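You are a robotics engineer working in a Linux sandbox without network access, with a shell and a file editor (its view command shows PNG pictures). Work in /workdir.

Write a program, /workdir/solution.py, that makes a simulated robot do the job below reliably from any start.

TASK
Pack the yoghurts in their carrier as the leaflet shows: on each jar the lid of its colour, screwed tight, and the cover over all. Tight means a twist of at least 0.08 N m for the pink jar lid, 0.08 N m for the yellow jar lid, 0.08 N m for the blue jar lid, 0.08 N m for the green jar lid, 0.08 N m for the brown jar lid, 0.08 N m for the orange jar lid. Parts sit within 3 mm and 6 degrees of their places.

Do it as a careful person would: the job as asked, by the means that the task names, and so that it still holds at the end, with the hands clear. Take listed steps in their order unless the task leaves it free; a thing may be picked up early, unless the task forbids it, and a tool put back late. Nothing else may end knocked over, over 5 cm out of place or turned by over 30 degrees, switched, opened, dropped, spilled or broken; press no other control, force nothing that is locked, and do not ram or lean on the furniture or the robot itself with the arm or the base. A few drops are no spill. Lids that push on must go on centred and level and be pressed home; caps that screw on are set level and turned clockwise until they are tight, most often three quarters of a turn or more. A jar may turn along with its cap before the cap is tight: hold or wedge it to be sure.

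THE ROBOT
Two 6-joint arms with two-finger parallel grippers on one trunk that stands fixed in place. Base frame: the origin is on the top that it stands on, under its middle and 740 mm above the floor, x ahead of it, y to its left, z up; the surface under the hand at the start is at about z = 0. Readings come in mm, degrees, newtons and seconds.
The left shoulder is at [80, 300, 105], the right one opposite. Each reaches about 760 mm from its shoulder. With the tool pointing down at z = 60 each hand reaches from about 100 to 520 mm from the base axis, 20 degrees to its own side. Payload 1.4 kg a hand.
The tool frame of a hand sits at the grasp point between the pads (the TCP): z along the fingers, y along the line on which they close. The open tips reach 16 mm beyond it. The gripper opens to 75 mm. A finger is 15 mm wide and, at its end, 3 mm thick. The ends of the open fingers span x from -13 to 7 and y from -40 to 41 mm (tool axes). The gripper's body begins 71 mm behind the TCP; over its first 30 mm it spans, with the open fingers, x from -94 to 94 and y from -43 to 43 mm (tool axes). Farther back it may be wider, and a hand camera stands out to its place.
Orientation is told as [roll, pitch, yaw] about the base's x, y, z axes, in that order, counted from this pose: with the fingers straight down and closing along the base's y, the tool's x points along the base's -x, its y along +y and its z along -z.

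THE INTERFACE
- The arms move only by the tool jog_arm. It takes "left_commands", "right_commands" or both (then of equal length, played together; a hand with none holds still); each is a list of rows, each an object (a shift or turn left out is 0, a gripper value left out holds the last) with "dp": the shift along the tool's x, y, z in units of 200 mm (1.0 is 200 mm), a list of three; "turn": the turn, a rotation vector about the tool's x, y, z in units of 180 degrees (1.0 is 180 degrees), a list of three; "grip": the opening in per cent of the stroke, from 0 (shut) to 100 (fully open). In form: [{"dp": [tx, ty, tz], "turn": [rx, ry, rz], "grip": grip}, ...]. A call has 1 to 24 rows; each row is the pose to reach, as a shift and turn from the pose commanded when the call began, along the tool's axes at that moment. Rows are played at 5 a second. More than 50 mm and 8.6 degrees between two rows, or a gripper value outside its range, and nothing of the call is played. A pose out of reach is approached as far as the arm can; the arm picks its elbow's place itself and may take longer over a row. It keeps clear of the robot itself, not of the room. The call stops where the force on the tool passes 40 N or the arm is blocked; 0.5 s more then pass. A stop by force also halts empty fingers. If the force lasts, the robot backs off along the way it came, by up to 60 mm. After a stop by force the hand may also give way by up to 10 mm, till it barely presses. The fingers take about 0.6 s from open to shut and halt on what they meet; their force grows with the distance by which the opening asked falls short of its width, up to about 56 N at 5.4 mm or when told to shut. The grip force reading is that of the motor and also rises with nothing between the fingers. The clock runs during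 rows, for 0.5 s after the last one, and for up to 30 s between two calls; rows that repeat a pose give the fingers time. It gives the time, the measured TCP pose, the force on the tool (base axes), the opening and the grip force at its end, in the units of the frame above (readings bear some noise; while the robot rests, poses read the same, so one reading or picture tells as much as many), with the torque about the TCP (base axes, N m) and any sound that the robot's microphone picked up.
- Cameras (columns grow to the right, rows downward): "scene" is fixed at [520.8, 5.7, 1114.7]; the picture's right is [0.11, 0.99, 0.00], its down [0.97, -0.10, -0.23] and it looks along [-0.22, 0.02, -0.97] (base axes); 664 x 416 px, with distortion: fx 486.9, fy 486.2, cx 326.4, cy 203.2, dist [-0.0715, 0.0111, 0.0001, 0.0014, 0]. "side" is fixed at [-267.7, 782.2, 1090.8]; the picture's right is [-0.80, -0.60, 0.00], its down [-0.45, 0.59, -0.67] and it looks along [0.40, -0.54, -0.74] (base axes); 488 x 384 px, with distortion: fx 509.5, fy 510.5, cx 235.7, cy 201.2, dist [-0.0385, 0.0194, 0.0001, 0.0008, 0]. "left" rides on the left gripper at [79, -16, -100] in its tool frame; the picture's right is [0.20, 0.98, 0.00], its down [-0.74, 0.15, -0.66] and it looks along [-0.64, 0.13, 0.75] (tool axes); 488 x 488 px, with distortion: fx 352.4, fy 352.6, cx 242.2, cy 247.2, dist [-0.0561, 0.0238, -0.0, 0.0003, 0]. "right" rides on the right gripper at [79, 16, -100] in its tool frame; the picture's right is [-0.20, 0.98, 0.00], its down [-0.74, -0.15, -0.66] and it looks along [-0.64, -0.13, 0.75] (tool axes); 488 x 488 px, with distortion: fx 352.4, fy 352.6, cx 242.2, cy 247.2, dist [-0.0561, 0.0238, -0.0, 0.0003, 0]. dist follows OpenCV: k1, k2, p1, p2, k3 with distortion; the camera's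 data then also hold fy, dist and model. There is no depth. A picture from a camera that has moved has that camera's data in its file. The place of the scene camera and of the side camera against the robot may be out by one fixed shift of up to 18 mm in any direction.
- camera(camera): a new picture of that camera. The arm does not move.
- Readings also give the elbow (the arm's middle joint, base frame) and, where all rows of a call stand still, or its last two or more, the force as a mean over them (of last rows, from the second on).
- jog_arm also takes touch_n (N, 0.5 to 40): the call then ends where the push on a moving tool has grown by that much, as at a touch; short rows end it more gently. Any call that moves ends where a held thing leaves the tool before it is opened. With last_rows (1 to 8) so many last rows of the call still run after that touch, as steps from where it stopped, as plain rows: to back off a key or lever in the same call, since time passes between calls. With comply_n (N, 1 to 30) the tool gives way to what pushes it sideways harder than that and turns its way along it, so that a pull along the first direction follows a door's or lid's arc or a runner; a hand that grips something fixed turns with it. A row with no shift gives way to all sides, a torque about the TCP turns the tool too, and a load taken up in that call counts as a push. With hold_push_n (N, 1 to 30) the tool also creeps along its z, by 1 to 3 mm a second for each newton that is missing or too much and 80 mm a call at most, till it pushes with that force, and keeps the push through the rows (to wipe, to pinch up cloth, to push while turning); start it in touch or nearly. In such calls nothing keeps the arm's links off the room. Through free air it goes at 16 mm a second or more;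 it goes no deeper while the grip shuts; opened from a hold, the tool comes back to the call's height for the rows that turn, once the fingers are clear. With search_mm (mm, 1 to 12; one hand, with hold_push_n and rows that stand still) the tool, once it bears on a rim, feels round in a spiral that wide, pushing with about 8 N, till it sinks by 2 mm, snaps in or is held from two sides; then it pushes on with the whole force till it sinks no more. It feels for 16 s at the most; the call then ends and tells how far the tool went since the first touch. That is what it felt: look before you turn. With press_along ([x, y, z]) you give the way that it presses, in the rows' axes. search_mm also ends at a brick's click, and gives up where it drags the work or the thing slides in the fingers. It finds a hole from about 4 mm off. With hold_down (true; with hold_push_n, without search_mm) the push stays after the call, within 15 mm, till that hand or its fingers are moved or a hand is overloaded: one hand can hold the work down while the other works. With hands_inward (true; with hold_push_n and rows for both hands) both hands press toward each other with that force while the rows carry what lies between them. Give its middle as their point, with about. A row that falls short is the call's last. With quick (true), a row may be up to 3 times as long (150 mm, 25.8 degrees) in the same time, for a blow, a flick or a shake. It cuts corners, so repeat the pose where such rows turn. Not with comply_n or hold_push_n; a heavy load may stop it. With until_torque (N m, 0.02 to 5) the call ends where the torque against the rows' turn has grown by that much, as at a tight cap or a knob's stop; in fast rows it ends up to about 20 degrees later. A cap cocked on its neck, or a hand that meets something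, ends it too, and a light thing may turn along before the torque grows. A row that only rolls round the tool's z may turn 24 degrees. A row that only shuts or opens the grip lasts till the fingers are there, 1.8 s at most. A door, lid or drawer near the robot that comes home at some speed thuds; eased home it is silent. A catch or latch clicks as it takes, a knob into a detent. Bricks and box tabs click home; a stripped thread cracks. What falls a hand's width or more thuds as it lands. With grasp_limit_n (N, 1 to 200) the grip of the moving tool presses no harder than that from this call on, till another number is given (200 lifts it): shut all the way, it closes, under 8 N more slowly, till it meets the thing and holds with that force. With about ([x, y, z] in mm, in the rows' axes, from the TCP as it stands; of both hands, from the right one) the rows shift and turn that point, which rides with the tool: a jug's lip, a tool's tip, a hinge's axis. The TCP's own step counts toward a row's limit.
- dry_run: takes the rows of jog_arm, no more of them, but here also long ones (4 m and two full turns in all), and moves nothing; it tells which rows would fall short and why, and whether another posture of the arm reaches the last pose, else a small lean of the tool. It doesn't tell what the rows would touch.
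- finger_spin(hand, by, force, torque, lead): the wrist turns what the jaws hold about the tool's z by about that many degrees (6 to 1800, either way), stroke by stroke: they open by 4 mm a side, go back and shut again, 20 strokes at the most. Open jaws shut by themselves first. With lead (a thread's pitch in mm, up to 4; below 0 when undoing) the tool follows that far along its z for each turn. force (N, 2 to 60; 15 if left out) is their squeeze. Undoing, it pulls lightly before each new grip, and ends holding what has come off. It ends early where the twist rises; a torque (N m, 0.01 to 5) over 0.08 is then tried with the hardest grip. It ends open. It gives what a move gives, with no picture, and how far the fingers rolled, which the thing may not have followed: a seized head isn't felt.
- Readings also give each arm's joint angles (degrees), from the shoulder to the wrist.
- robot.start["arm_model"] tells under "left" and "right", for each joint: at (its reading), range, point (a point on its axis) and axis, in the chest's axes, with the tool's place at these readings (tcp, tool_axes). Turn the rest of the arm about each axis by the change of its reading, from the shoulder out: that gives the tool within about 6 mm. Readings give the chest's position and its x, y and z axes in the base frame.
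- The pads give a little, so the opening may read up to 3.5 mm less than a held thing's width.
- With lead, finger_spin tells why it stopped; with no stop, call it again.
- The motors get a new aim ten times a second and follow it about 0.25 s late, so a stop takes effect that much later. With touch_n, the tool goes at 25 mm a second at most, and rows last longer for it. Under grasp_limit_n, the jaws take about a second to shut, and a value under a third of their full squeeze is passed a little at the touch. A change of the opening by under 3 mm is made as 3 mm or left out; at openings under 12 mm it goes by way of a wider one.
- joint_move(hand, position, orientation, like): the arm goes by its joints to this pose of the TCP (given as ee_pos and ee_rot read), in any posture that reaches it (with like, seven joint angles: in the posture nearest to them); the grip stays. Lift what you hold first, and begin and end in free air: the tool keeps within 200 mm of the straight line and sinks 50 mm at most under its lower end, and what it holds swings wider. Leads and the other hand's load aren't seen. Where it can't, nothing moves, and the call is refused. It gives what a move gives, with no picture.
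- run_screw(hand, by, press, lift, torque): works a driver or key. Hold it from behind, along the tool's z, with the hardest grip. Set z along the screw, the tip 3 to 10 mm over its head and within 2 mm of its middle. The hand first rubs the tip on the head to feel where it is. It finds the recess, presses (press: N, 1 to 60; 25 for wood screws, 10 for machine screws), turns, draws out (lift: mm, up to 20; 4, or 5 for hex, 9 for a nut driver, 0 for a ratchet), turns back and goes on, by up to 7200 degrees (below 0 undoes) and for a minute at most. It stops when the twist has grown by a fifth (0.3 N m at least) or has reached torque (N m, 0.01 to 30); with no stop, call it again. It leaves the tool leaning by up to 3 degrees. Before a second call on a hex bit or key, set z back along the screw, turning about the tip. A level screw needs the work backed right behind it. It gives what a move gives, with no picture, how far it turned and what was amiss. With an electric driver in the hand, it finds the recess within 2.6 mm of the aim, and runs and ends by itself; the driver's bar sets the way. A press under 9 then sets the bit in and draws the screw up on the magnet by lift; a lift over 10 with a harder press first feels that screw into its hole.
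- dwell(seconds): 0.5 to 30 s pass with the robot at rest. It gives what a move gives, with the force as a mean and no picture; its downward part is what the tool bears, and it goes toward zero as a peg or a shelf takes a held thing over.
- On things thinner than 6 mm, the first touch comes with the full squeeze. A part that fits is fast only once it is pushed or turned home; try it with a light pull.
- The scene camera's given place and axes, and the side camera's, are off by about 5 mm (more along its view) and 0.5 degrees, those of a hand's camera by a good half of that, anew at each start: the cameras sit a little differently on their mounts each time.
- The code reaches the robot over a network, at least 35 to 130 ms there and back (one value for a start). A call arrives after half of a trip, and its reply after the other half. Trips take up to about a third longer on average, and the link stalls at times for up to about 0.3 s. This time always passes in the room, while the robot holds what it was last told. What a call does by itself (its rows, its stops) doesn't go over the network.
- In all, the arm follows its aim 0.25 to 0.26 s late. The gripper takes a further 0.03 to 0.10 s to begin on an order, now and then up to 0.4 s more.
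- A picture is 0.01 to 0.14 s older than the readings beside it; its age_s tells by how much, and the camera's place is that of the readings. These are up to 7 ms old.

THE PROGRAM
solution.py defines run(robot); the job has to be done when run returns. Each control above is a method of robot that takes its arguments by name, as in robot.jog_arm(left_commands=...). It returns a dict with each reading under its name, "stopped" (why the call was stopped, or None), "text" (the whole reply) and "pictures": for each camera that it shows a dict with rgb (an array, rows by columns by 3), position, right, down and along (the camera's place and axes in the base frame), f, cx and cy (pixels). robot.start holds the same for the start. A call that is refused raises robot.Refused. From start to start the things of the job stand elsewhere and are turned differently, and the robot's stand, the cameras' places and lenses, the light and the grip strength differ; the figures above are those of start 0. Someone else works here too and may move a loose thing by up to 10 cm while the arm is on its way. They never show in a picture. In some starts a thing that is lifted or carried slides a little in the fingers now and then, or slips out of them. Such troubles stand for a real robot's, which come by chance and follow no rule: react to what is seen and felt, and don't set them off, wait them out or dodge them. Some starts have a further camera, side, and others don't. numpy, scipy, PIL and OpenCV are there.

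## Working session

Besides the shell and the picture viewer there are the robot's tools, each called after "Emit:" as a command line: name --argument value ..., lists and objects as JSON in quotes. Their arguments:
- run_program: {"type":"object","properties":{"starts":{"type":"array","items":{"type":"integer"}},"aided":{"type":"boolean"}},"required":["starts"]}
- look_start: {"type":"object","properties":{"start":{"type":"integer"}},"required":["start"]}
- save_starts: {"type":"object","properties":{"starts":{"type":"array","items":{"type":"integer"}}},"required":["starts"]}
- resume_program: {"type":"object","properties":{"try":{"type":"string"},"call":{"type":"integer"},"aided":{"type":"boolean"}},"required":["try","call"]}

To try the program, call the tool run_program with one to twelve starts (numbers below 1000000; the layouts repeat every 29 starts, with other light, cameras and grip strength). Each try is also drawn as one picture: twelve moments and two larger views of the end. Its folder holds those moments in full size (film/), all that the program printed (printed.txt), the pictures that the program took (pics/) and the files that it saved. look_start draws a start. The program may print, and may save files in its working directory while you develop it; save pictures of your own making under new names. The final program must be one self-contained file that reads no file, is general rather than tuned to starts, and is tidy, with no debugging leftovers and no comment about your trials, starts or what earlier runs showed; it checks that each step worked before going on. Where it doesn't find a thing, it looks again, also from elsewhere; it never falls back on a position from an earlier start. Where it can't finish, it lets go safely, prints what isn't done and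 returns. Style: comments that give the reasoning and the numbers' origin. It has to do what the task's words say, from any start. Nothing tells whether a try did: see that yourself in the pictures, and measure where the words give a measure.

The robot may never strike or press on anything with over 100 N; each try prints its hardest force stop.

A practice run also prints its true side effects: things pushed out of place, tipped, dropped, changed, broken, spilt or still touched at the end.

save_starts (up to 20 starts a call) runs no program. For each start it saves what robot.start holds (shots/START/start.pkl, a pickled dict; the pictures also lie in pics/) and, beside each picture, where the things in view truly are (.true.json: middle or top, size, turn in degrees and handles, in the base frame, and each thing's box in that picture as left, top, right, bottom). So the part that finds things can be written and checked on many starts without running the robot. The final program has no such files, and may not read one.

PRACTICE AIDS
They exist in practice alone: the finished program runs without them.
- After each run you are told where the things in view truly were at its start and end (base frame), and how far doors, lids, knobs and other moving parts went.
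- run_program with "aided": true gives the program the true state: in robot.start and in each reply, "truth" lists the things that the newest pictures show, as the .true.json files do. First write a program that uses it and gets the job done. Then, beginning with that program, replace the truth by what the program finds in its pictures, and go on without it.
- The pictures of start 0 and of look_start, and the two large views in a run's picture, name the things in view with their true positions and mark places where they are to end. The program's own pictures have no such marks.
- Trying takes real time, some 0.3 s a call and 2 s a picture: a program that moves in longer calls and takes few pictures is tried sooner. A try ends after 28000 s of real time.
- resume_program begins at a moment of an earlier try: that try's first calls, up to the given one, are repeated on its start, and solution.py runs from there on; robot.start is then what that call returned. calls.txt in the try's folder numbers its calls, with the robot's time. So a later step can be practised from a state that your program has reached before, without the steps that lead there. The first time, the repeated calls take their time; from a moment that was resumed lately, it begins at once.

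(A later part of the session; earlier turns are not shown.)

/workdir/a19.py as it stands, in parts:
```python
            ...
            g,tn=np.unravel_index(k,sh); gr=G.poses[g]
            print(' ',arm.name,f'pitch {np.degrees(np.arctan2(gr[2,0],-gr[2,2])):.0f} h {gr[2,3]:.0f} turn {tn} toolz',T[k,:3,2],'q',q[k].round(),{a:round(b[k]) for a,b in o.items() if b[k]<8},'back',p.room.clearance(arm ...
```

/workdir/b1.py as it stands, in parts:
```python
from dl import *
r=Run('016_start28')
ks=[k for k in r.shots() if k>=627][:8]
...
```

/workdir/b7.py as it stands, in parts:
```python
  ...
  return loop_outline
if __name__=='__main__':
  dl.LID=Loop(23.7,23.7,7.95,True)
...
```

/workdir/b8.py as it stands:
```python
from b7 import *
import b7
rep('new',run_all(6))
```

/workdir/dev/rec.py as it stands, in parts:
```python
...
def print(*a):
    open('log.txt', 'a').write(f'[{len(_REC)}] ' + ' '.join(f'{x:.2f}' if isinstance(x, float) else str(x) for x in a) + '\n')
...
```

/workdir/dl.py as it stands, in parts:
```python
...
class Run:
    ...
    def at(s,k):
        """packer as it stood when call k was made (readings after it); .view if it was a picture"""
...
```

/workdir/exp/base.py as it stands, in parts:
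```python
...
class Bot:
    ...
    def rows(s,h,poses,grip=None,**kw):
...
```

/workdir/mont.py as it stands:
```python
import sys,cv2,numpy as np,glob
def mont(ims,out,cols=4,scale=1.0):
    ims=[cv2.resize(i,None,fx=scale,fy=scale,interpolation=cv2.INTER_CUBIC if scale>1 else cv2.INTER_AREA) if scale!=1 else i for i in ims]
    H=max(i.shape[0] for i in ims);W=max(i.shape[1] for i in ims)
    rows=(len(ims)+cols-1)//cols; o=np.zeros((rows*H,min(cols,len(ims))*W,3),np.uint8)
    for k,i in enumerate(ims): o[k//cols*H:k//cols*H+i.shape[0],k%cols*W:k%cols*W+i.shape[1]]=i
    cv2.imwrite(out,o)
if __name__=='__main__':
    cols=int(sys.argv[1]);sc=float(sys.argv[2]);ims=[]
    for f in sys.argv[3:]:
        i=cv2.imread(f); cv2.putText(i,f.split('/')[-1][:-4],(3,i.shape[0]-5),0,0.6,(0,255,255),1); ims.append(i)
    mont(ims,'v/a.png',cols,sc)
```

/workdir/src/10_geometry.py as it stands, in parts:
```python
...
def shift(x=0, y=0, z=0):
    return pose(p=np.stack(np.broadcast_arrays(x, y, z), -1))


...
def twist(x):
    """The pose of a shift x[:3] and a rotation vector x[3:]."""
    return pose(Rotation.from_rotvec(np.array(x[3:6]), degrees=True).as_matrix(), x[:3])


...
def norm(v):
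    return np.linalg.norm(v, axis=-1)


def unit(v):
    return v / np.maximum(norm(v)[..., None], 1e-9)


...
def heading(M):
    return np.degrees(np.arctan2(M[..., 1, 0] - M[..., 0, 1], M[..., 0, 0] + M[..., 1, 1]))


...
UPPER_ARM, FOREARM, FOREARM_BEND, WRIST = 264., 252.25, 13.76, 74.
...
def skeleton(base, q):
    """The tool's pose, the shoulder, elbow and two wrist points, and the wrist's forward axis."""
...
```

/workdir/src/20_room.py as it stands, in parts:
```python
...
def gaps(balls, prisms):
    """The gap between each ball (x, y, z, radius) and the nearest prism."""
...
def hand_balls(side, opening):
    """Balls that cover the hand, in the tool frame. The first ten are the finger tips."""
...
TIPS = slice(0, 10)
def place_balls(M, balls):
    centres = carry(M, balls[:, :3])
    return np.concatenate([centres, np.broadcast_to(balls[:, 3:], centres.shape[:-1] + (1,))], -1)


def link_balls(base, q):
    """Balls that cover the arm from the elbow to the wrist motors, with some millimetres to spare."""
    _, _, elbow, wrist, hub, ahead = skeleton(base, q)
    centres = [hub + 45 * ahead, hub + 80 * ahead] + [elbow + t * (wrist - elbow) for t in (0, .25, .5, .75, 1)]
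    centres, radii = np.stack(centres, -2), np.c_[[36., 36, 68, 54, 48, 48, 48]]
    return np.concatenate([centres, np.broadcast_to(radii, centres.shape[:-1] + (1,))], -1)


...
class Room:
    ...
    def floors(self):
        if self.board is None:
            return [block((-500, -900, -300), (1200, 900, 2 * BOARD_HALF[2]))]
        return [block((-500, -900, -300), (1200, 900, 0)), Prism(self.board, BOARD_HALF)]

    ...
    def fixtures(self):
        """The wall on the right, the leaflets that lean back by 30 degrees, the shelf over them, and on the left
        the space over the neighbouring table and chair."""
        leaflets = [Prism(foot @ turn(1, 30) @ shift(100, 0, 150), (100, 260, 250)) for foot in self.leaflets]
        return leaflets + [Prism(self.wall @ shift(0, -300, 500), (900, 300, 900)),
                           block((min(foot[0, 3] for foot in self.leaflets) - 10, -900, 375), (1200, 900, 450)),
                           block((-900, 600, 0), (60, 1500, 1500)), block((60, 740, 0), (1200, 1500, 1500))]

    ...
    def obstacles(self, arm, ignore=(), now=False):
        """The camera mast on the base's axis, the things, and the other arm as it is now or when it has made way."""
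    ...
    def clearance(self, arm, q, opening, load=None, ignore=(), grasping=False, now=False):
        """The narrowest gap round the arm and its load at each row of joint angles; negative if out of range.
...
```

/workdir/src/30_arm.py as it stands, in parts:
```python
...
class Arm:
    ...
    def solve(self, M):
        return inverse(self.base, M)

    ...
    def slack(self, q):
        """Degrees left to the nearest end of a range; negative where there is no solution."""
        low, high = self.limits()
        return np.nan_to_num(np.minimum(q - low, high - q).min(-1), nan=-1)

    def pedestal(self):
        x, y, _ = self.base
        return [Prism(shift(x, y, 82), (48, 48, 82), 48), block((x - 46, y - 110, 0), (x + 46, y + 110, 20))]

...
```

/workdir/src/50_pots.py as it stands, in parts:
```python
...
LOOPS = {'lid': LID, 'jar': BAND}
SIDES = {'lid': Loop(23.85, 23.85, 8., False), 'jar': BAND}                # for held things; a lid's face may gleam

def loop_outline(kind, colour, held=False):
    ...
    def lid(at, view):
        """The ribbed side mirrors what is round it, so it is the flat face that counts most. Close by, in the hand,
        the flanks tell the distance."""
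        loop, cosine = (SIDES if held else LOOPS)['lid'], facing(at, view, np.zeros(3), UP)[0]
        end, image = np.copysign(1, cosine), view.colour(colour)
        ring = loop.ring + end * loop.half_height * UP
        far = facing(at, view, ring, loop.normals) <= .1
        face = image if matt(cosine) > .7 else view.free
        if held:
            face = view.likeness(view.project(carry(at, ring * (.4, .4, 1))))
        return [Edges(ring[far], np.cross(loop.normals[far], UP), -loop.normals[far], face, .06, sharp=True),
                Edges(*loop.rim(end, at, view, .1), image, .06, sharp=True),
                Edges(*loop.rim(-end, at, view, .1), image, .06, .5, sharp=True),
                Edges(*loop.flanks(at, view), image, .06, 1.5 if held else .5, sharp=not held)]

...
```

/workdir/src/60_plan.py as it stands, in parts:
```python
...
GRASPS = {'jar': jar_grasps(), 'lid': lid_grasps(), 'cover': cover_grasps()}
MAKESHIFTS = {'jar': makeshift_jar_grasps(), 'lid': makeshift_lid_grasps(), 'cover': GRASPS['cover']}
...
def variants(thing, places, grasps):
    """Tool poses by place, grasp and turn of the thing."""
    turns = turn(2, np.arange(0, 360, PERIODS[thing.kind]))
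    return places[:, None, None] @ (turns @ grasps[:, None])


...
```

```bash
cd /workdir; cat > b10.py <<'E'
from dl import *
def parts(room,arm,tools,opening,thing):
    q=arm.solve(tools); sl=arm.slack(q); out={'slack':sl}
    tool,sh,el=skeleton(arm.base,np.nan_to_num(q))[:3]; placed=place_balls(tools,hand_balls(arm.side,opening))
    fl=gaps(placed,room.floors()); fl[:,TIPS]=2.5*(fl[:,TIPS]+3.2); out['floor']=fl.min(1)
    lb=link_balls(arm.base,np.nan_to_num(q))
    fx=room.fixtures()
    for n,pr in ('leaf',fx[:2]),('wall',fx[2:3]),('shelf',fx[3:]),('things',room.obstacles(arm,[thing])):
        out[n]=gaps(placed,pr).min(1); out[n+'L']=gaps(lb,pr).min(1)
    out['ped']=gaps(placed,arm.pedestal()).min(1)
    upper=unit(el-sh)[:,None]; off=placed[...,:3]-sh[:,None]; al=np.clip((off*upper).sum(-1,keepdims=True),0,UPPER_ARM)
    out['own']=(norm(off-al*upper)-placed[...,3]-np.interp(al[...,0],(0,60),(52,42))).min(1)
    return q,out
if __name__=='__main__':
  r=Run('016_start2'); p=r.at(590); t=p.by['orange lid']; print(t.at[:3,3],p.room.board[:3,3],heading(p.room.board))
  for k in range(586,604):
    e=r.rec[k]; print(k,e['control'],e['tag'],e.get('reply',{}).get('text','')[:400].replace('\n',' | ') if e['control']=='dry_run' else '')
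  for G in GRASPS['lid'],MAKESHIFTS['lid']:
   for arm in p.arms:
    T=variants(t,t.at[None],G.poses)[0]; sh=T.shape[:2]; T=T.reshape(-1,4,4)
    q,o=parts(p.room,arm,T,G.opening,t); worst=np.min(list(o.values()),0); worst[o['slack']<=0]=-99
    for k in np.argsort(-worst)[:6]:
        g,tn=np.unravel_index(k,sh); gr=G.poses[g]
        print(' ',arm.name,f'pitch {np.degrees(np.arctan2(gr[2,0],-gr[2,2])):.0f} h {gr[2,3]:.0f} turn {tn} toolz',T[k,:3,2],'q',q[k].round(),{a:round(b[k]) for a,b in o.items() if b[k]<8},'back',p.room.clearance(arm,arm.solve(T[k]@shift(z=[-25,-55])),G.opening,ignore=[t],grasping=True))
E
python3 b10.py
```

```text
[ 172.15 -276.12   11.76] [370.  25.   6.] 0.0
586 jog_arm /pack/fetch/locate 
587 camera /pack/fetch/locate 
588 dry_run /pack/fetch right hand would fall short: row 1 (row 1: the arm would meet the robot's body; short by 20.0 mm and 7.0 degrees; another posture of the arm reaches the last pose)
589 dry_run /pack/fetch right hand would fall short: row 1, 2, 3, 4, 5 (row 1: the arm would meet the robot's body; short by 29.0 mm and 13.0 degrees; another posture of the arm reaches the last pose)
590 dry_run /pack/fetch right hand would fall short: row 1 (row 1: the arm would meet the robot's body; short by 20.0 mm and 7.0 degrees; another posture of the arm reaches the last pose)
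591 dry_run /pack/fetch right hand would fall short: row 1, 2, 3, 4, 5 (row 1: the arm would meet the robot's body; short by 29.0 mm and 13.0 degrees; another posture of the arm reaches the last pose)
592 jog_arm /pack/fetch/locate 
593 camera /pack/fetch/locate 
594 dry_run /pack/fetch right hand would fall short: row 1, 2 (row 1: the arm would meet the robot's body; short by 22.0 mm and 8.0 degrees; another posture of the arm reaches the last pose)
595 dry_run /pack/fetch right hand would fall short: row 1, 2, 3, 4, 5 (row 1: the arm would meet the robot's body; short by 31.0 mm and 14.0 degrees; another posture of the arm reaches the last pose)
596 dry_run /pack/fetch right hand would fall short: row 1, 2 (row 1: the arm would meet the robot's body; short by 22.0 mm and 8.0 degrees; another posture of the arm reaches the last pose)
597 dry_run /pack/fetch right hand would fall short: row 1, 2, 3, 4, 5 (row 1: the arm would meet the robot's body; short by 31.0 mm and 14.0 degrees; another posture of the arm reaches the last pose)
598 jog_arm /pack/fetch/locate 
599 camera /pack/fetch/locate 
600 dry_run /pack/fetch right hand would fall short: row 1, 2 (row 1: the arm would meet the robot's body; short by 24.0 mm and 8.0 degrees; another posture of the arm reaches the last pose)
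601 dry_run /pack/fetch right hand would fall short: row 1, 2, 3, 4, 5 (row 1: the arm would meet the robot's body; short by 33.0 mm and 15.0 degrees; another posture of the arm reaches the last pose)
602 dry_run /pack/fetch right hand would fall short: row 1, 2 (row 1: the arm would meet the robot's body; short by 24.0 mm and 8.0 degrees; another posture of the arm reaches the last pose)
603 dry_run /pack/fetch right hand would fall short: row 1, 2, 3, 4, 5 (row 1: the arm would meet the robot's body; short by 33.0 mm and 15.0 degrees; another posture of the arm reaches the last pose)
  left pitch -40 h 11 turn 14 toolz [-0.46 -0.47 -0.75] q [-73.  65.  32.  60. -35. -55.] {'slack': 3, 'floor': 7, 'things': 2, 'thingsL': 0} back [-1.73  4.98]
  left pitch -50 h 10 turn 16 toolz [-0.2  -0.75 -0.63] q [-75.  41.  84.   8. -23. -20.] {'floor': -12, 'things': -5, 'thingsL': -10} back [2.1 6.1]
  left pitch -50 h 10 turn 14 toolz [-0.54 -0.56 -0.63] q [-70.  56.  53.  42. -44. -53.] {'floor': -13} back [2.52 8.12]
  left pitch -50 h 10 turn 15 toolz [-0.38 -0.68 -0.63] q [-72.  46.  73.  21. -35. -35.] {'floor': -13, 'things': 7, 'thingsL': -5} back [  1.98 -16.67]
  left pitch -50 h 10 turn 17 toolz [-0.   -0.78 -0.63] q [-78.  39.  89.   2. -10.  -8.] {'floor': -5, 'things': -15, 'thingsL': -3} back [ 5.91 25.44]
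  left pitch -50 h 10 turn 18 toolz [ 0.2  -0.75 -0.63] q [-81.  38.  89.   1.   5.   4.] {'floor': -5, 'things': -15, 'thingsL': -4} back [-5.21 10.61]
  right pitch 0 h 10 turn 21 toolz [-0.   -0.02 -1.  ] q [  2. -22. 147.  55.  -1. -31.] {} back [16.12 16.89]
  right pitch 10 h 11 turn 21 toolz [-0.15  0.07 -0.99] q [ -4. -11. 142.  58.   3. -26.] {'floor': 7} back [30. 30.]
  right pitch 10 h 11 turn 22 toolz [-0.17  0.02 -0.98] q [  2.  -9. 141.  58.   2. -17.] {'floor': 7, 'own': 5} back [13.96 22.18]
  right pitch 20 h 11 turn 22 toolz [-0.33  0.07 -0.94] q [ -0.   2. 135.  62.   4. -14.] {'floor': 4} back [20.51 27.67]
  right pitch 10 h 11 turn 20 toolz [-0.13  0.1  -0.99] q [ -9. -14. 144.  58.   5. -36.] {'floor': 4} back [17.38 20.72]
  right pitch 20 h 11 turn 20 toolz [-0.25  0.22 -0.94] q [-14.  -3. 140.  60.   9. -30.] {'floor': 4} back [27.88 30.  ]
  left pitch 20 h 11 turn 1 toolz [-0.2  -0.36 -0.91] q [-70.  60.  45.  59. -18. 101.] {'floor': 5, 'things': 3} back [14.95 -2.34]
  left pitch -40 h 11 turn 14 toolz [-0.46 -0.47 -0.75] q [-73.  65.  32.  60. -35. -55.] {'slack': 3, 'floor': 7, 'things': 2, 'thingsL': 0} back [-1.73  4.98]
  left pitch -40 h 11 turn 13 toolz [-0.48 -0.48 -0.74] q [-73.  57.  47.  52. -37. -74.] {'floor': 6, 'thingsL': 0} back [-2.88  4.39]
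  left pitch 30 h 10 turn 1 toolz [-0.35 -0.42 -0.84] q [-68.  60.  49.  54. -29.  99.] {'floor': -1} back [  4.34 -15.57]
  left pitch -40 h 11 turn 15 toolz [-0.39 -0.53 -0.75] q [-73.  59.  44.  49. -32. -37.] {'floor': -5, 'things': -6, 'thingsL': -5} back [-8.02  5.56]
  left pitch -50 h 10 turn 19 toolz [ 0.27 -0.74 -0.61] q [-81.  38.  91.  -1.   8.  23.] {'floor': -7, 'things': -2, 'thingsL': 2} back [0.53 7.36]
  right pitch 0 h 10 turn 21 toolz [ 0.05  0.07 -1.  ] q [ -5. -26. 149.  54.   4. -25.] {} back [14.03 13.28]
  right pitch 10 h 11 turn 21 toolz [-0.1   0.16 -0.98] q [ -9. -14. 144.  57.   8. -20.] {} back [17.15 23.95]
  right pitch 0 h 10 turn 21 toolz [-0.   -0.02 -1.  ] q [  2. -22. 147.  55.  -1. -31.] {} back [16.12 16.89]
  right pitch 20 h 11 turn 21 toolz [-0.25  0.24 -0.94] q [-11.  -2. 139.  60.  11. -16.] {} back [20.72 25.59]
  right pitch 20 h 11 turn 20 toolz [-0.11  0.36 -0.93] q [-23.  -7. 144.  58.  17. -18.] {'floor': 8} back [  2.03 -11.71]
  right pitch 10 h 11 turn 20 toolz [ 0.02  0.25 -0.97] q [-20. -20. 149.  55.  14. -24.] {'floor': 8} back [11.83 11.73]
```

```bash
cd /workdir; sed -i 's/1.5 if held else .5, sharp=not held/.7 if held else .5, sharp=not held/; s/Loop(23.85, 23.85, 8., False)/Loop(23.75, 23.75, 7.9, False)/' src/50_pots.py; python3 b8.py; cat > b11.py <<'E'
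from b10 import *
import re
seen=set()
for d in sorted(glob.glob('runs/01[56]_*')):
    r=Run('./'+d)
    for k,e in enumerate(r.rec):
        if 'reply' not in e: continue
        txt=e['reply'].get('text','')
        if e['control']=='dry_run' or 'body' in txt:
            h='left' if e['kw'].get('left_commands') else 'right'; rows=e['kw'][h+'_commands']; st=e['state']['arms'][h]
            m=re.search(r'fall short: row ([\d, ]+)',txt); short=[int(x) for x in re.findall(r'\d+',m.group(1))] if m else []
            key=(d,tuple(short),h,round(k/40))
            if key in seen: continue
            seen.add(key)
            p=r.at(k); arm=[a for a in p.arms if a.name==h][0]
            T=np.array([st['aim']@twist(np.r_[200*np.array(x['dp']),180*np.array(x['turn'])]) for x in rows])
            arm.base=arm.told_base; q,o=parts(p.room,arm,T,rows[0].get('grip',100)*.75,None)
            print(d[5:],k,e['control'],short,'own',o['own'].round(),'ped',o['ped'].round(),'q',q[-1].round(),re.findall(r'short by [^;)]*',txt))
E
python3 b11.py
```

```text
new [0-62] n47 0.3±1.0 [62-72] n24 0.2±1.1 [72-82] n14 -0.7±1.0 [82-120] n15 -0.5±0.9 worth 0.72 max 2.5 dt 0.90
016_start11 72 dry_run [1, 2, 3, 4, 5] own [51. 69. 86. 80. 81.] ped [30. 30. 30. 30. 30.] q [-62. -17. 133.  54.  10.  60.] ['short by 310.0 mm and 172.0 degrees']
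016_start11 75 dry_run [] own [51. 69. 86. 80. 82.] ped [30. 30. 30. 30. 30.] q [-62. -16. 134.  53.  11.  61.] []
016_start11 126 dry_run [1, 2, 3, 4, 5] own [49. 68. 85. 75. 70.] ped [30. 30. 30. 30. 30.] q [-29. -14. 130.  67.  27.  99.] ['short by 38.0 mm and 35.0 degrees']
016_start11 134 dry_run [1] own [47. 65. 81. 72. 67.] ped [30. 30. 30. 30. 30.] q [-32. -15. 131.  67.  27. 102.] ['short by 7.0 mm and 7.0 degrees']
016_start11 218 dry_run [1, 2, 3, 4, 5] own [17. 28. 36. 28. 31.] ped [19. 30. 30. 21.  2.] q [110.  -3. 144.  59. -27.  53.] ['short by 121.0 mm and 111.0 degrees']
016_start11 224 dry_run [1] own [-9.  8. 22. 19. 26.] ped [-7. 19. 30. 23. 19.] q [ 60. -28. 147.  54. -16. -73.] ['short by 7.0 mm and 5.0 degrees']
016_start11 225 dry_run [1, 5] own [-7.  5. 20. 18. 25.] ped [-3. 20. 30. 18. 17.] q [ 78. -27. 148.  58. -32. -91.] ['short by 7.0 mm and 6.0 degrees']
016_start11 226 dry_run [] own [-3. 15. 30. 26. 31.] ped [ 1. 27. 30. 26. 20.] q [ 45. -21. 145.  54.  -2. -58.] []
016_start11 258 dry_run [3, 4, 5] own [72. 82. 92. 87. 84.] ped [30. 30. 30. 30. 30.] q [ 65.  16. 131.  61. -38.  47.] ['short by 19.0 mm and 176.0 degrees']
016_start11 263 dry_run [1, 2, 3, 4, 5] own [73. 82. 93. 87. 85.] ped [30. 30. 30. 30. 30.] q [ 65.  16. 131.  61. -38.  46.] ['short by 65.0 mm and 123.0 degrees']
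016_start14 71 dry_run [] own [26. 33. 41. 34. 27.] ped [30. 30. 30. 30. 30.] q [ 36. -11. 127.  60.   1.   9.] []
016_start14 211 dry_run [] own [43. 60. 68. 53. 41.] ped [30. 30. 30. 30. 30.] q [-24. -25. 137.  50. -13. -47.] []
016_start14 329 dry_run [] own [42. 56. 72. 77. 83.] ped [30. 30. 30. 30. 30.] q [ 37. -20. 143.  41. -29. -66.] []
016_start14 509 dry_run [] own [48. 63. 79. 80. 85.] ped [30. 30. 30. 30. 30.] q [ 57. -14. 140.  43.  -9. -48.] []
016_start15 75 dry_run [1] own [19. 23. 29. 18.  6.] ped [30. 30. 30. 30. 16.] q [ 26.  -2. 133.  65.  10.  15.] ['short by 15.0 mm and 11.0 degrees']
016_start15 81 dry_run [] own [ 5. 24. 34. 24. 12.] ped [25. 30. 30. 30. 21.] q [ 33.  -4. 136.  63.  -7. -35.] []
016_start15 101 dry_run [] own [-2. 13. 29. 35. 47.] ped [17. 30. 30. 30. 30.] q [  7. -28. 151.  25. -35. -42.] []
016_start15 140 dry_run [] own [60. 78. 95. 86. 85.] ped [30. 30. 30. 30. 30.] q [-31. -10. 129.  62.  28.  92.] []
016_start15 164 dry_run [1, 2] own [74. 86. 99. 95. 89.] ped [30. 30. 30. 30. 30.] q [ 44.  21. 123.  71. -33.  37.] ['short by 14.0 mm and 10.0 degrees']
016_start15 189 dry_run [1, 2] own [74. 86. 99. 95. 89.] ped [30. 30. 30. 30. 30.] q [ 44.  21. 123.  71. -33.  37.] ['short by 15.0 mm and 10.0 degrees']
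016_start15 202 dry_run [1] own [60. 70. 79. 73. 70.] ped [30. 30. 30. 30. 30.] q [ 48.  13. 132.  64. -37.  49.] ['short by 3.0 mm and 5.0 degrees']
016_start15 240 dry_run [1, 2] own [107. 112. 119. 125. 129.] ped [30. 30. 30. 30. 30.] q [-11.  25. 106.  72.  20. -37.] ['short by 26.0 mm and 20.0 degrees']
016_start15 246 dry_run [] own [ 78.  95. 110. 109. 114.] ped [30. 30. 30. 30. 30.] q [  7.  -6. 130.  48. -11. -60.] []
016_start15 265 dry_run [] own [ 92.  96. 101. 105. 109.] ped [30. 30. 30. 30. 30.] q [ 39.  15. 121.  61. -23.  49.] []
016_start15 319 dry_run [] own [ 92.  96. 101. 105. 109.] ped [30. 30. 30. 30. 30.] q [ 39.  15. 121.  61. -23.  49.] []
016_start15 404 dry_run [1] own [-4.  4. 18. 12.  8.] ped [-5. 20. 30. 30. 29.] q [ 16. -12. 141.  67. -20.  28.] ['short by 25.0 mm and 19.0 degrees']
016_start15 428 dry_run [1] own [-7.  2. 16. 11.  7.] ped [-5. 19. 30. 30. 29.] q [ 17. -12. 141.  67. -19.  27.] ['short by 26.0 mm and 20.0 degrees']
016_start15 452 dry_run [1, 2, 3, 4, 5] own [48. 67. 85. 77. 75.] ped [30. 30. 30. 30. 30.] q [ 18. -15. 131.  60. -16. -71.] ['short by 54.0 mm and 117.0 degrees']
016_start15 455 dry_run [] own [49. 68. 86. 79. 77.] ped [30. 30. 30. 30. 30.] q [ 16. -15. 131.  59. -15. -68.] []
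016_start15 761 dry_run [] own [61. 69. 78. 70. 64.] ped [30. 30. 30. 30. 30.] q [-13.  -5. 131.  46.   8.  41.] []
016_start19 79 dry_run [1] own [-10.   1.  16.  15.  14.] ped [-2. 19. 30. 27. 20.] q [-31. -17. 143.  65.  13.  33.] ['short by 5.0 mm and 2.0 degrees']
016_start19 85 dry_run [1, 2, 3, 4, 5] own [-17.  -5.  11.   9.   8.] ped [-9. 11. 30. 30. 29.] q [-27. -20. 143.  65.  13.  40.] ['short by 40.0 mm and 13.0 degrees']
016_start19 119 dry_run [1] own [-15.   1.  22.  18.  15.] ped [ 2. 25. 30. 30. 25.] q [  7.  -6. 137.  68.   0. -40.] ['short by 40.0 mm and 26.0 degrees']
016_start19 125 dry_run [1, 2] own [-25.  -7.  14.   8.   0.] ped [-6. 17. 30. 24.  2.] q [ 10.  -9. 139.  67.   3. -29.] ['short by 23.0 mm and 5.0 degrees']
016_start19 146 dry_run [] own [20. 33. 46. 54. 64.] ped [30. 30. 30. 24. 16.] q [ 69.  -0. 149.  46. -41.  73.] []
016_start19 202 dry_run [] own [103. 114. 127. 123. 122.] ped [30. 30. 30. 30. 30.] q [ -7.  10. 126.  53.  27. -61.] []
016_start19 300 dry_run [3] own [ 67.  85. 103.  99.  96.] ped [30. 30. 30. 30. 30.] q [-17. -13. 130.  53.  12.  44.] ['short by 9.0 mm and 1.0 degrees']
016_start19 304 dry_run [] own [ 66.  84. 102.  99.  94.] ped [30. 30. 30. 30. 30.] q [-17. -14. 130.  52.  12.  44.] []
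016_start19 363 dry_run [] own [ 83.  99. 114. 121. 127.] ped [30. 30. 30. 30. 30.] q [  2. -10. 136.  35. -27. -59.] []
016_start19 429 dry_run [1] own [-15.   5.  25.  20.  11.] ped [ 0. 25. 29. 13. 12.] q [ 15. -22. 145.  58.   3. -22.] ['short by 15.0 mm and 2.0 degrees']
016_start19 430 dry_run [] own [-4. 18. 27. 20. 12.] ped [20. 30. 30. 22. 15.] q [ 12. -10. 141.  60.   6. -18.] []
016_start19 477 dry_run [] own [ 1. 13. 27. 31. 38.] ped [ 3. 26. 30. 30. 30.] q [-15. -32. 149.  49. -28. -70.] []
016_start2 88 dry_run [] own [23. 29. 36. 29. 22.] ped [30. 30. 30. 30. 23.] q [ 12. -13. 129.  61.  -0. -25.] []
016_start2 236 dry_run [1, 2] own [-8.  8. 17. 10.  3.] ped [11. 30. 30. 30. 17.] q [ 22.   0. 136.  70.  -8.  11.] ['short by 43.0 mm and 31.0 degrees']
016_start2 239 dry_run [1] own [-8.  9. 18. 11.  4.] ped [12. 30. 30. 30. 17.] q [ 23.   1. 136.  69.  -8.  11.] ['short by 42.0 mm and 31.0 degrees']
016_start2 263 dry_run [1] own [-10.   7.  16.   9.   2.] ped [10. 30. 30. 30. 14.] q [ 23.   0. 137.  69.  -8.  11.] ['short by 44.0 mm and 31.0 degrees']
016_start2 285 dry_run [1, 2, 3, 4, 5] own [54. 73. 91. 82. 78.] ped [30. 30. 30. 30. 30.] q [-24. -16. 130.  60.  14.  75.] ['short by 65.0 mm and 117.0 degrees']
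016_start2 288 dry_run [] own [57. 76. 94. 85. 82.] ped [30. 30. 30. 30. 30.] q [-22. -15. 130.  59.  14.  72.] []
016_start2 387 dry_run [] own [47. 65. 80. 75. 77.] ped [30. 30. 30. 30. 30.] q [ 36. -11. 135.  56.  20.  91.] []
016_start2 435 dry_run [] own [21. 34. 48. 49. 57.] ped [22. 30. 30. 30. 30.] q [-13. -20. 143.  52. -30. -80.] []
016_start2 579 dry_run [1, 2] own [-23.  -5.  13.  11.  15.] ped [-12.  12.  30.  30.  30.] q [  0. -24. 148.  55.  -0. -38.] ['short by 36.0 mm and 7.0 degrees']
016_start2 580 dry_run [1, 2, 3, 4, 5] own [-25. -10.   6.   7.   7.] ped [-16.  -2.  21.  19.  20.] q [ 10. -34. 151.  53.  -5. -32.] ['short by 45.0 mm and 7.0 degrees']
016_start2 581 dry_run [1] own [-14.   5.  23.  22.  13.] ped [-0. 23. 27. 20. 20.] q [  4. -22. 147.  55.  -0. -26.] ['short by 25.0 mm and 4.0 degrees']
016_start2 589 dry_run [1, 2, 3, 4, 5] own [-28.  -9.   8.   5.  12.] ped [-18.   7.  29.  29.  30.] q [ -2. -25. 148.  56.  -1. -45.] ['short by 29.0 mm and 13.0 degrees']
016_start2 594 dry_run [1, 2] own [-20.  -1.  16.  15.  18.] ped [-7. 17. 30. 30. 30.] q [  1. -23. 148.  55.  -0. -32.] ['short by 22.0 mm and 8.0 degrees']
016_start2 620 dry_run [1, 2, 3, 4, 5] own [-28. -13.   2.   4.   6.] ped [-21.  -3.  20.  25.  30.] q [  9. -34. 151.  53.  -7. -39.] ['short by 29.0 mm and 8.0 degrees']
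016_start2 621 dry_run [1] own [-17.   1.  19.  18.  20.] ped [-5. 19. 30. 30. 30.] q [  2. -23. 147.  54.  -1. -33.] ['short by 19.0 mm and 7.0 degrees']
016_start2 661 dry_run [1, 2, 3, 4, 5] own [-28.  -9.   8.   6.  12.] ped [-18.   7.  29.  29.  30.] q [ -2. -25. 148.  56.  -1. -44.] ['short by 29.0 mm and 13.0 degrees']
016_start2 662 dry_run [1] own [-18.  -0.  18.  17.  19.] ped [-6. 18. 30. 30. 30.] q [  1. -23. 147.  55.  -1. -33.] ['short by 20.0 mm and 7.0 degrees']
016_start2 678 dry_run [1, 2] own [-20.  -2.  16.  14.  18.] ped [-9. 15. 30. 30. 30.] q [  0. -23. 147.  55.  -1. -35.] ['short by 22.0 mm and 8.0 degrees']
016_start2 700 dry_run [1, 2] own [-23.  -5.  13.  12.  15.] ped [-11.  13.  30.  30.  30.] q [  0. -23. 148.  55.  -1. -35.] ['short by 26.0 mm and 10.0 degrees']
016_start2 701 dry_run [1] own [-12.   6.  23.  16.   7.] ped [ 2. 22. 21. 13. 13.] q [  4. -22. 147.  54.  -1. -24.] ['short by 15.0 mm and 5.0 degrees']
016_start2 741 dry_run [1] own [-13.   5.  23.  15.   6.] ped [ 1. 21. 19. 12. 12.] q [  4. -22. 147.  54.  -1. -24.] ['short by 15.0 mm and 5.0 degrees']
016_start2 742 dry_run [1, 2] own [-24.  -5.  12.  11.  14.] ped [-11.  13.  30.  30.  30.] q [ -0. -24. 148.  55.  -1. -35.] ['short by 26.0 mm and 10.0 degrees']
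016_start25 82 dry_run [1] own [-11.   8.  29.  26.  24.] ped [ 5. 30. 30. 30. 27.] q [ 48. -11. 137.  65.  -7. -44.] ['short by 12.0 mm and 3.0 degrees']
016_start25 83 dry_run [1, 2] own [-19.  -4.  13.  11.  11.] ped [-12.   7.  30.  30.  27.] q [ 60. -21. 143.  63. -16. -53.] ['short by 25.0 mm and 7.0 degrees']
016_start25 91 dry_run [] own [-2. 16. 37. 35. 27.] ped [13. 30. 30. 30. 30.] q [ 45.  -9. 136.  65.  -7. -41.] []
016_start25 322 dry_run [1, 2, 3, 4, 5] own [ 80.  99. 117. 112. 112.] ped [30. 30. 30. 30. 30.] q [ -4.  -7. 125.  56. -10. -60.] ['short by 29.0 mm and 29.0 degrees']
016_start25 326 dry_run [] own [ 79.  98. 116. 111. 111.] ped [30. 30. 30. 30. 30.] q [ -4.  -7. 125.  56. -10. -60.] []
016_start25 450 dry_run [5] own [40. 55. 71. 72. 78.] ped [30. 30. 30. 30. 30.] q [ 75. -15. 141.  49. -29. -87.] ['short by 14.0 mm and 0.0 degrees']
016_start25 452 dry_run [] own [40. 55. 71. 72. 78.] ped [30. 30. 30. 30. 30.] q [ 75. -15. 141.  49. -29. -87.] []
016_start25 673 dry_run [] own [ 81.  97. 112. 107. 108.] ped [30. 30. 30. 30. 30.] q [ 36.  -7. 132.  52.  21.  93.] []
016_start28 77 dry_run [] own [ 90. 100. 111. 107. 102.] ped [30. 30. 30. 30. 30.] q [ 30.  -5. 123.  52.  12.  35.] []
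016_start28 195 dry_run [] own [32. 51. 70. 64. 62.] ped [30. 30. 30. 30. 30.] q [ 11. -17. 132.  61.  16.  63.] []
016_start28 250 dry_run [] own [36. 50. 62. 61. 66.] ped [30. 30. 30. 30. 30.] q [-48.  -3. 141.  54.  31. -72.] []
016_start28 542 dry_run [1, 2, 3, 4, 5] own [-26.  -9.   7.  11.  15.] ped [-14.   5.  28.  25.  30.] q [-20. -30. 151.  51.  10. -31.] ['short by 42.0 mm and 12.0 degrees']
016_start28 543 dry_run [] own [-1. 18. 21. 18. 12.] ped [16. 30. 29. 14. 16.] q [-17. -15. 143.  55.  10. -18.] []
016_start4 74 dry_run [] own [12. 18. 26. 18. 10.] ped [30. 30. 29. 15. 19.] q [ 24. -17. 134.  53.   6.  10.] []
016_start4 137 dry_run [] own [78. 88. 99. 95. 96.] ped [30. 30. 30. 30. 30.] q [ 53.   7. 131.  56. -27.  62.] []
016_start4 142 dry_run [] own [ 81.  91. 102.  98.  97.] ped [30. 30. 30. 30. 30.] q [ 52.   7. 129.  58. -26.  63.] []
016_start4 190 dry_run [] own [ 2. 15. 29. 32. 41.] ped [12. 30. 30. 30. 30.] q [-54. -34. 150.  35.  35.  37.] []
016_start4 194 dry_run [1, 2, 3, 4, 5] own [ 1. 14. 28. 31. 40.] ped [11. 30. 30. 30. 30.] q [-55. -34. 150.  36.  36.  37.] ['short by 22.0 mm and 40.0 degrees']
016_start4 246 dry_run [] own [ 4. 20. 24. 13.  0.] ped [ 5. 26. 22.  2.  1.] q [-10. -31. 142.  60.   9.  21.] []
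016_start4 259 dry_run [1, 2, 3, 4, 5] own [14. 29. 45. 45. 50.] ped [18. 30. 30. 30. 30.] q [-35. -32. 148.  41.  41.  48.] ['short by 18.0 mm and 62.0 degrees']
016_start4 263 dry_run [] own [51. 70. 79. 69. 60.] ped [30. 30. 30. 30. 30.] q [-15. -15. 131.  55.  12.  34.] []
016_start4 390 dry_run [] own [31. 46. 61. 63. 71.] ped [30. 30. 30. 30. 30.] q [  4. -14. 139.  50. -15. -68.] []
016_start4 441 dry_run [] own [ 58.  74.  90.  94. 102.] ped [30. 30. 30. 30. 30.] q [-15. -11. 136.  44. -14. -63.] []
016_start4 490 dry_run [1] own [11. 14. 20. 13.  6.] ped [30. 30. 30. 30. 18.] q [-19.   0. 132.  65.   6.  -7.] ['short by 8.0 mm and 1.0 degrees']
016_start4 494 dry_run [1, 2, 3, 4, 5] own [-28.  -9.   8.   8.  11.] ped [-19.   5.  27.  26.  29.] q [-27. -31. 149.  55.   4. -31.] ['short by 30.0 mm and 59.0 degrees']
016_start4 495 dry_run [1, 2] own [-24.  -8.   9.   7.   9.] ped [-17.   8.  25.   6.   8.] q [ 13. -24. 147.  57.  -9.  35.] ['short by 26.0 mm and 11.0 degrees']
016_start4 501 dry_run [1] own [20. 26. 31. 23. 16.] ped [30. 30. 30. 30. 27.] q [-17.   1. 132.  66.   1. -13.] ['short by 6.0 mm and 8.0 degrees']
016_start4 502 dry_run [] own [75. 84. 93. 93. 93.] ped [30. 30. 30. 30. 30.] q [ 61.   7. 120.  54.   0.  40.] []
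016_start4 526 dry_run [1, 2, 3, 4, 5] own [-28.  -9.   8.   8.  11.] ped [-19.   5.  27.  26.  29.] q [-27. -31. 149.  55.   4. -31.] ['short by 42.0 mm and 2.0 degrees']
016_start4 527 dry_run [1, 2] own [-24.  -8.   9.   7.   9.] ped [-17.   8.  25.   6.   8.] q [ 13. -24. 147.  57.  -9.  35.] ['short by 23.0 mm and 7.0 degrees']
016_start4 540 dry_run [1, 2, 3, 4, 5] own [-30. -12.   4.   4.  -1.] ped [-23.  -0.   8.   2.   2.] q [ -3. -33. 149.  56.   3.  37.] ['short by 37.0 mm and 20.0 degrees']
016_start4 542 dry_run [1] own [-12.   5.   9.   6.   4.] ped [ 1. 27. 30. 12.  3.] q [ 18. -13. 143.  60. -14.  28.] ['short by 14.0 mm and 7.0 degrees']
016_start4 565 dry_run [] own [ 76.  92. 107. 106. 110.] ped [30. 30. 30. 30. 30.] q [ 25.  -4. 131.  51.  20.  78.] []
016_start4 629 dry_run [1, 2, 3, 4, 5] own [20. 27. 34. 25. 19.] ped [28. 25. 30. 30. 30.] q [-35.  -9. 135.  48.   6.  14.] ['short by 9.0 mm and 2.0 degrees']
016_start4 633 dry_run [] own [36. 53. 69. 62. 61.] ped [30. 30. 30. 30. 30.] q [-30. -11. 136.  60.  12. 100.] []
```

```bash
cd /workdir; sed -n '/^\[48[0-9]\]/,/^\[57[0-9]\]/p' runs/016_start4/log.txt | cut -c1-170; echo; sed -n '/^\[37[0-9]\]/,/^\[46[0-9]\]/p' runs/016_start25/log.txt | grep -v stroke| cut -c1-170; echo;  sed -n '/^\[66[0-9]\]/,/^\[68[0-9]\]/p' runs/016_start19/log.txt | cut -c1-170
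```

```text
[481]    stroke 17 turned 127.23 before 238.80  h 3.77 [-0.01, -0.03, 0.04] w 47.60
[486]    stroke 17 turned 89.88 before 366.03 stopped in row 13  h 2.75 [0.0, 0.06, -0.03] w 47.30
[487]    stroke 5 turned 2.96 before 455.91 stopped in row 3 ( h 2.99 [-0.02, 0.02, -0.06] w 47.60
[490] pack -> True true off seat [-1.  0.  0.] yaw -22 tilt 0
[490] pack ==== blue lid real 1627 cpu 101 mem 305
[494] locate -> 1 views blue lid [ 177. -327.   26.] tilt 24 err [-6. -4.  9.] truetilt 25
[494] make_room blue lid
[506] locate -> 1 views orange lid [196. -94.  24.] tilt 0 err [-4. -2.  4.] truetilt 0
[507] take right pitch 0 h 10 askew 0
[518] take -> w 47.3 pitch 0 h 9 grip [0.8 0.5 8.9] orange lid [195. -96.  76.] tilt 1 err [-3. -1.  4.] truetilt 0
[518] set_down [ 427.5 -142.5   20. ] tilt 0
[536] locate -> 1 views blue lid [ 177. -327.   26.] tilt 24 err [-6. -4.  9.] truetilt 25
[544] take right pitch 40 h 9 askew 12
[555] track_held -> worth 0.37
[555] take -> w 48.7 pitch 40 h 9 grip [ 0.5  0.  12.3] blue lid [ 188. -327.   75.] tilt 23 err [-6. -0.  7.] truetilt 25
[555] set_down [ 215. -205.   20.] tilt 0
[555] the right arm has no free way
[556] set_down [ 215. -205.   20.] tilt 0
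[556] the right arm has no free way
[557] set_down [ 265. -180.   20.] tilt 0
[559] track_held -> worth 0.36
[568] locate -> 1 views blue lid [ 268. -178.   21.] tilt 0 err [-4. -1.  1.] truetilt 0
[569] take right pitch -20 h 12 askew 0
[580] take -> w 47.6 pitch -21 h 10 grip [ 0.3  0.6 10.4] blue lid [ 264. -192.   72.] tilt 2 err [-4. -2.  4.] truetilt 1
[582] look_at_work -> off seat [ 2.3 -4.4 39.3] tilt 1.2 yaw 44.9 grip [0.8 0.7 9.7] pitch -20 h 9 | true off seat [ 2. -4. 40.] yaw 15 tilt 1
[586] look_at_work -> off seat [-0.4 -0.7 22. ] tilt 0.6 yaw 45.0 grip [0.9 0.4 9.5] pitch -20 h 9 | true off seat [ 0.  1. 23.] yaw 15 tilt 1
[587] sink -> at [-1.2 -2.   4.4] tilt 0.6 yaw -44.7 F [-0.3, -0.2, 1.2]
[588]    stroke 15 turned 112.08 before 0.00  h 3.49 [0.01, -0.03, 0.05] w 47.60
[593]    stroke 17 turned 126.74 before 112.08  h 1.74 [0.05, 0.0, 0.05] w 47.60
[598]    stroke 16 turned 119.29 before 238.81  h 0.91 [-0.08, -0.05, 0.09] w 47.60
[603]    stroke 17 turned 97.31 before 358.10 stopped in row 14  h -1.54 [-0.04, 0.02, -0.02] w 47.60
[604]    stroke 4 turned 3.06 before 455.41 stopped in row 3 ( h -2.24 [0.05, 0.01, -0.06] w 47.30
[607] pack -> True true off seat [-1. -0.  0.] yaw 16 tilt 0
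[607] pack ==== green lid real 1939 cpu 120 mem 305
[610] locate -> 1 views green lid [ 524. -263.   19.] tilt 1 err [-5. -1. -1.] truetilt 0
[610] take right pitch -30 h 12 askew 0
[620] take -> w 47.9 pitch -33 h 10 grip [-1.2  1.1 12.6] green lid [ 511. -275.   61.] tilt 6 err [-3. -2. -2.] truetilt 6
[620] set_down [215.  182.5  20. ] tilt 0
[633] locate -> 1 views green lid [217. 189.  22.] tilt 1 err [-4. -1.  2.] truetilt 0
[634] take left pitch -10 h 11 askew 0
[645] take -> w 47.6 pitch -11 h 10 grip [ 2.5 -0.2  9.2] green lid [215. 184.  73.] tilt 1 err [-4. -2.  2.] truetilt 0
[647] look_at_work -> off seat [ 0.9 -4.6 34.5] tilt 3.2 yaw 0.4 grip [ 2.3 -0.   9.9] pitch -9 h 10 | true off seat [ 0. -5. 35.] yaw 7 tilt 2
[652] look_at_work -> off seat [ 0.2 -0.4 22.8] tilt 0.2 yaw 0.1 grip [ 2.3 -0.1 10. ] pitch -9 h 10 | true off seat [-1.  0. 23.] yaw 7 tilt 2
[653] sink -> at [2.1 0.3 4.9] tilt 0.5 yaw 0.2 F [-1.0, 0.5, 2.4]
[654]    stroke 14 turned 104.45 before 0.00  h 3.94 [0.04, -0.07, 0.08] w 47.60
[659]    stroke 21 turned 156.87 before 104.45  h 2.67 [0.01, -0.14, 0.07] w 47.90
[664]    stroke 22 turned 164.53 before 261.33  h 0.37 [0.06, -0.1, 0.05] w 47.60
[669]    stroke 12 turned 30.63 before 425.86 stopped in row 5 ( h -0.62 [0.01, -0.02, -0.04] w 47.90
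[670]    stroke 7 turned 2.53 before 456.49 stopped in row 3 ( h -0.79 [-0.01, 0.01, -0.05] w 47.60
[673] pack -> True true off seat [ 1. -1.  0.] yaw 8 tilt 0
[673] pack ==== brown lid real 2080 cpu 126 mem 305
[677] locate -> 1 views brown lid [ 352. -329.   22.] tilt 0 err [-3. -1.  2.] truetilt 0
[677] take right pitch -20 h 12 askew 0
[687] take -> w 47.6 pitch -21 h 9 grip [0.8 0.4 9.5] brown lid [ 335. -327.   72.] tilt 2 err [-5. -1.  3.] truetilt 0
[689] look_at_work -> off seat [ 7.9  0.7 40.2] tilt 1.6 yaw -0.6 grip [ 0.5  0.5 10. ] pitch -20 h 10 | true off seat [ 7.  1. 40.] yaw -9 tilt 2
[693] look_at_work -> off seat [-1.3 -2.1 21.5] tilt 0.8 yaw -0.0 grip [ 0.4  0.6 10.1] pitch -20 h 10 | true off seat [-1. -2. 22.] yaw -9 tilt 1
[694] sink -> at [-0.3 -0.4  4.7] tilt 0.5 yaw 0.2 F [0.5, -0.8, 1.2]
[695]    stroke 14 turned 104.58 before 0.00  h 4.15 [0.07, 0.05, 0.11] w 47.60
[700]    stroke 17 turned 127.14 before 104.58  h 2.00 [0.02, 0.08, 0.04] w 47.30
[706]    stroke 17 turned 127.42 before 231.72  h 0.86 [0.04, -0.04, 0.01] w 47.60
[711]    stroke 17 turned 95.02 before 359.14 stopped in row 14  h -0.55 [-0.03, -0.01, 0.02] w 47.90
[712]    stroke 5 turned 4.00 before 454.16 stopped in row 3 ( h -0.51 [0.0, 0.0, -0.14] w 47.60
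[715] pack -> True true off seat [-1.  0.  0.] yaw -6 tilt 0
[715] pack ==== orange lid real 2166 cpu 129 mem 305
[718] locate -> 1 views orange lid [ 427. -145.   21.] tilt 0 err [-4. -1.  1.] truetilt 0
[718] take right pitch -20 h 12 askew 0
[729] take -> w 47.6 pitch -21 h 9 grip [-0.4  0.5 10.2] orange lid [ 413. -154.   67.] tilt 3 err [-4. -3.  1.] truetilt 1
[731] look_at_work -> off seat [ 4.9 -0.2 31.7] tilt 0.9 yaw -15.9 grip [-0.4  0.7 13.9] pitch -21 h 13 | true off seat [ 5. -1. 32.] yaw 25 tilt 1
[736] look_at_work -> off seat [-2.5 -1.4 23.5] tilt 0.3 yaw -14.8 grip [-0.5  0.8 14. ] pitch -21 h 13 | true off seat [-2. -1. 23.] yaw 26 tilt 0
[737] sink -> at [-0.5 -0.3  5.7] tilt 0.3 yaw -14.8 F [0.6, 1.0, 2.7]
[738]    stroke 16 turned 119.70 before 0.00  h 5.05 [0.04, -0.01, 0.05] w 47.60
[743]    stroke 20 turned 149.37 before 119.70  h 3.74 [0.04, 0.03, 0.09] w 47.60
[748]    stroke 20 turned 149.46 before 269.07  h 2.65 [-0.01, 0.05, 0.11] w 47.60
[753]    stroke 13 turned 35.02 before 418.53 stopped in row 6 ( h 2.44 [-0.01, 0.02, 0.01] w 47.60
[754]    stroke 8 turned 2.46 before 453.55 stopped in row 3 ( h 2.36 [0.02, 0.03, -0.05] w 47.60
[757] pack -> True true off seat [-1. -1.  0.] yaw 25 tilt 0
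[757] pack ==== cover real 2260 cpu 133 mem 305
[761] locate -> 1 views cover [460. 289.  54.] tilt 1 err [-1. -1. -2.] truetilt 0
[761] take left pitch -30 h 44 askew 0
[769] take -> w 17.9 pitch -30 h 44 grip [18.   0.  40.6] cover [452. 289.  88.] tilt 3 err [ 0. -1. -5.] truetilt 3
[772] the carrier is not where it was
[779] the carrier is not where it was
[786] look_at_work -> off seat [-9.6 -8.7 75.1] tilt 1.8 yaw 0.6 grip [18.8  0.3 37.9] pitch -31 h 42 | true off seat [-10.  -9.  76.] yaw 0 tilt 1
[791] look_at_work -> off seat [-1.4 -0.6 67.6] tilt 0.4 yaw 0.4 grip [19.9  0.5 37.7] pitch -31 h 43 | true off seat [-0. -2. 69.] yaw 0 tilt 1
[792] sink -> at [ 0.5 -0.5 -1.4] tilt 0.2 yaw 0.3 F [1.2, -0.1, -1.0]
[793] look_at_work -> off seat [-2.8  0.4 -3.9] tilt 1.0 yaw -0.2 grip [24.   1.4 38.1] pitch -31 h 45 | true off seat [ 1. -1.  0.] yaw 0 tilt 0
[797] pack -> True true off seat [ 1. -1.  0.] yaw 0 tilt 0
[799] All is packed.
[799] END real 2357 cpu 144

[370] look_at_work -> off seat [-1.  -0.4 40.3] tilt 0.5 yaw 0.2 grip [ 4.   0.3 14.1] pitch -15 h 15 | true off seat [-2.  -0.9 41.5] yaw 0 tilt 1
[371] sink -> at [ 1.6 -0.2 17. ] tilt 0.5 yaw 0.1 F [0.0, 0.3, -3.5]
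[376] pack -> True true off seat [-0.   0.2  0.5] yaw 0 tilt 0
[376] pack ==== pink lid real 980 cpu 85 mem 299
[378] locate -> 1 views pink lid [ 542. -287.   18.] tilt 27 err [-4. -4.  0.] truetilt 26
[378] take right pitch -40 h 11 askew 0
[389] take -> w 47.5 pitch -38 h 7 grip [-1.3  0.6  9.6] pink lid [ 536. -278.   66.] tilt 26 err [-2. -1.  1.] truetilt 25
[389] set_down [165.   57.5   8. ] tilt 0
[397] the right arm has no free way
[397] the right arm has no free way
[397] the right arm has no free way
[397] the right arm has no free way
[399] locate -> 1 views pink lid [166.  61.   9.] tilt 0 err [ 1. -0.  1.] truetilt 0
[399] take left pitch -20 h 12 askew 0
[411] take -> w 47.2 pitch -21 h 12 grip [ 1.5 -1.5 11.9] pink lid [173.  70.  59.] tilt 1 err [-0. -1.  2.] truetilt 1
[414] look_at_work -> off seat [ 1.3 -7.2 34.6] tilt 1.5 yaw -0.6 grip [ 1.9 -1.5 11.6] pitch -21 h 11 | true off seat [-0.5 -6.3 34. ] yaw 2 tilt 3
[419] look_at_work -> off seat [ 0.2  0.3 21.1] tilt 0.4 yaw 0.2 grip [ 2.1 -1.5 11.3] pitch -21 h 11 | true off seat [-2.1  1.7 19. ] yaw 3 tilt 1
[420] sink -> at [0.3 0.6 7.1] tilt 0.6 yaw -0.1 F [-0.5, 0.6, 1.2]
[445] pack -> True true off seat [-0.   0.8  0. ] yaw 4 tilt 0
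[445] pack ==== yellow lid real 1251 cpu 98 mem 299
[450] locate -> 2 views yellow lid [ 170. -129.   12.] tilt 0 err [ 0. -5.  4.] truetilt 0
[451] take right pitch -30 h 12 askew 0
[452] the right arm has no free way
[455] locate -> 1 views yellow lid [ 167. -124.    9.] tilt 0 err [-3. -0.  1.] truetilt 0
[455] take left pitch -20 h 12 askew 0
[469] take -> w 47.5 pitch -22 h 10 grip [ 1.2 -1.4 10.5] yellow lid [ 159. -118.   61.] tilt 2 err [ 0. -3.  8.] truetilt 1

[663] take -> w 59.8 pitch -24 h 43 grip [15.3  0.  40.5] cover [428. 294.  92.] tilt 3 err [-2. -0. -5.] truetilt 2
[666] the carrier is not where it was
[671] the right arm has no free way
[677] the carrier is not where it was
[682] the right arm has no free way
```

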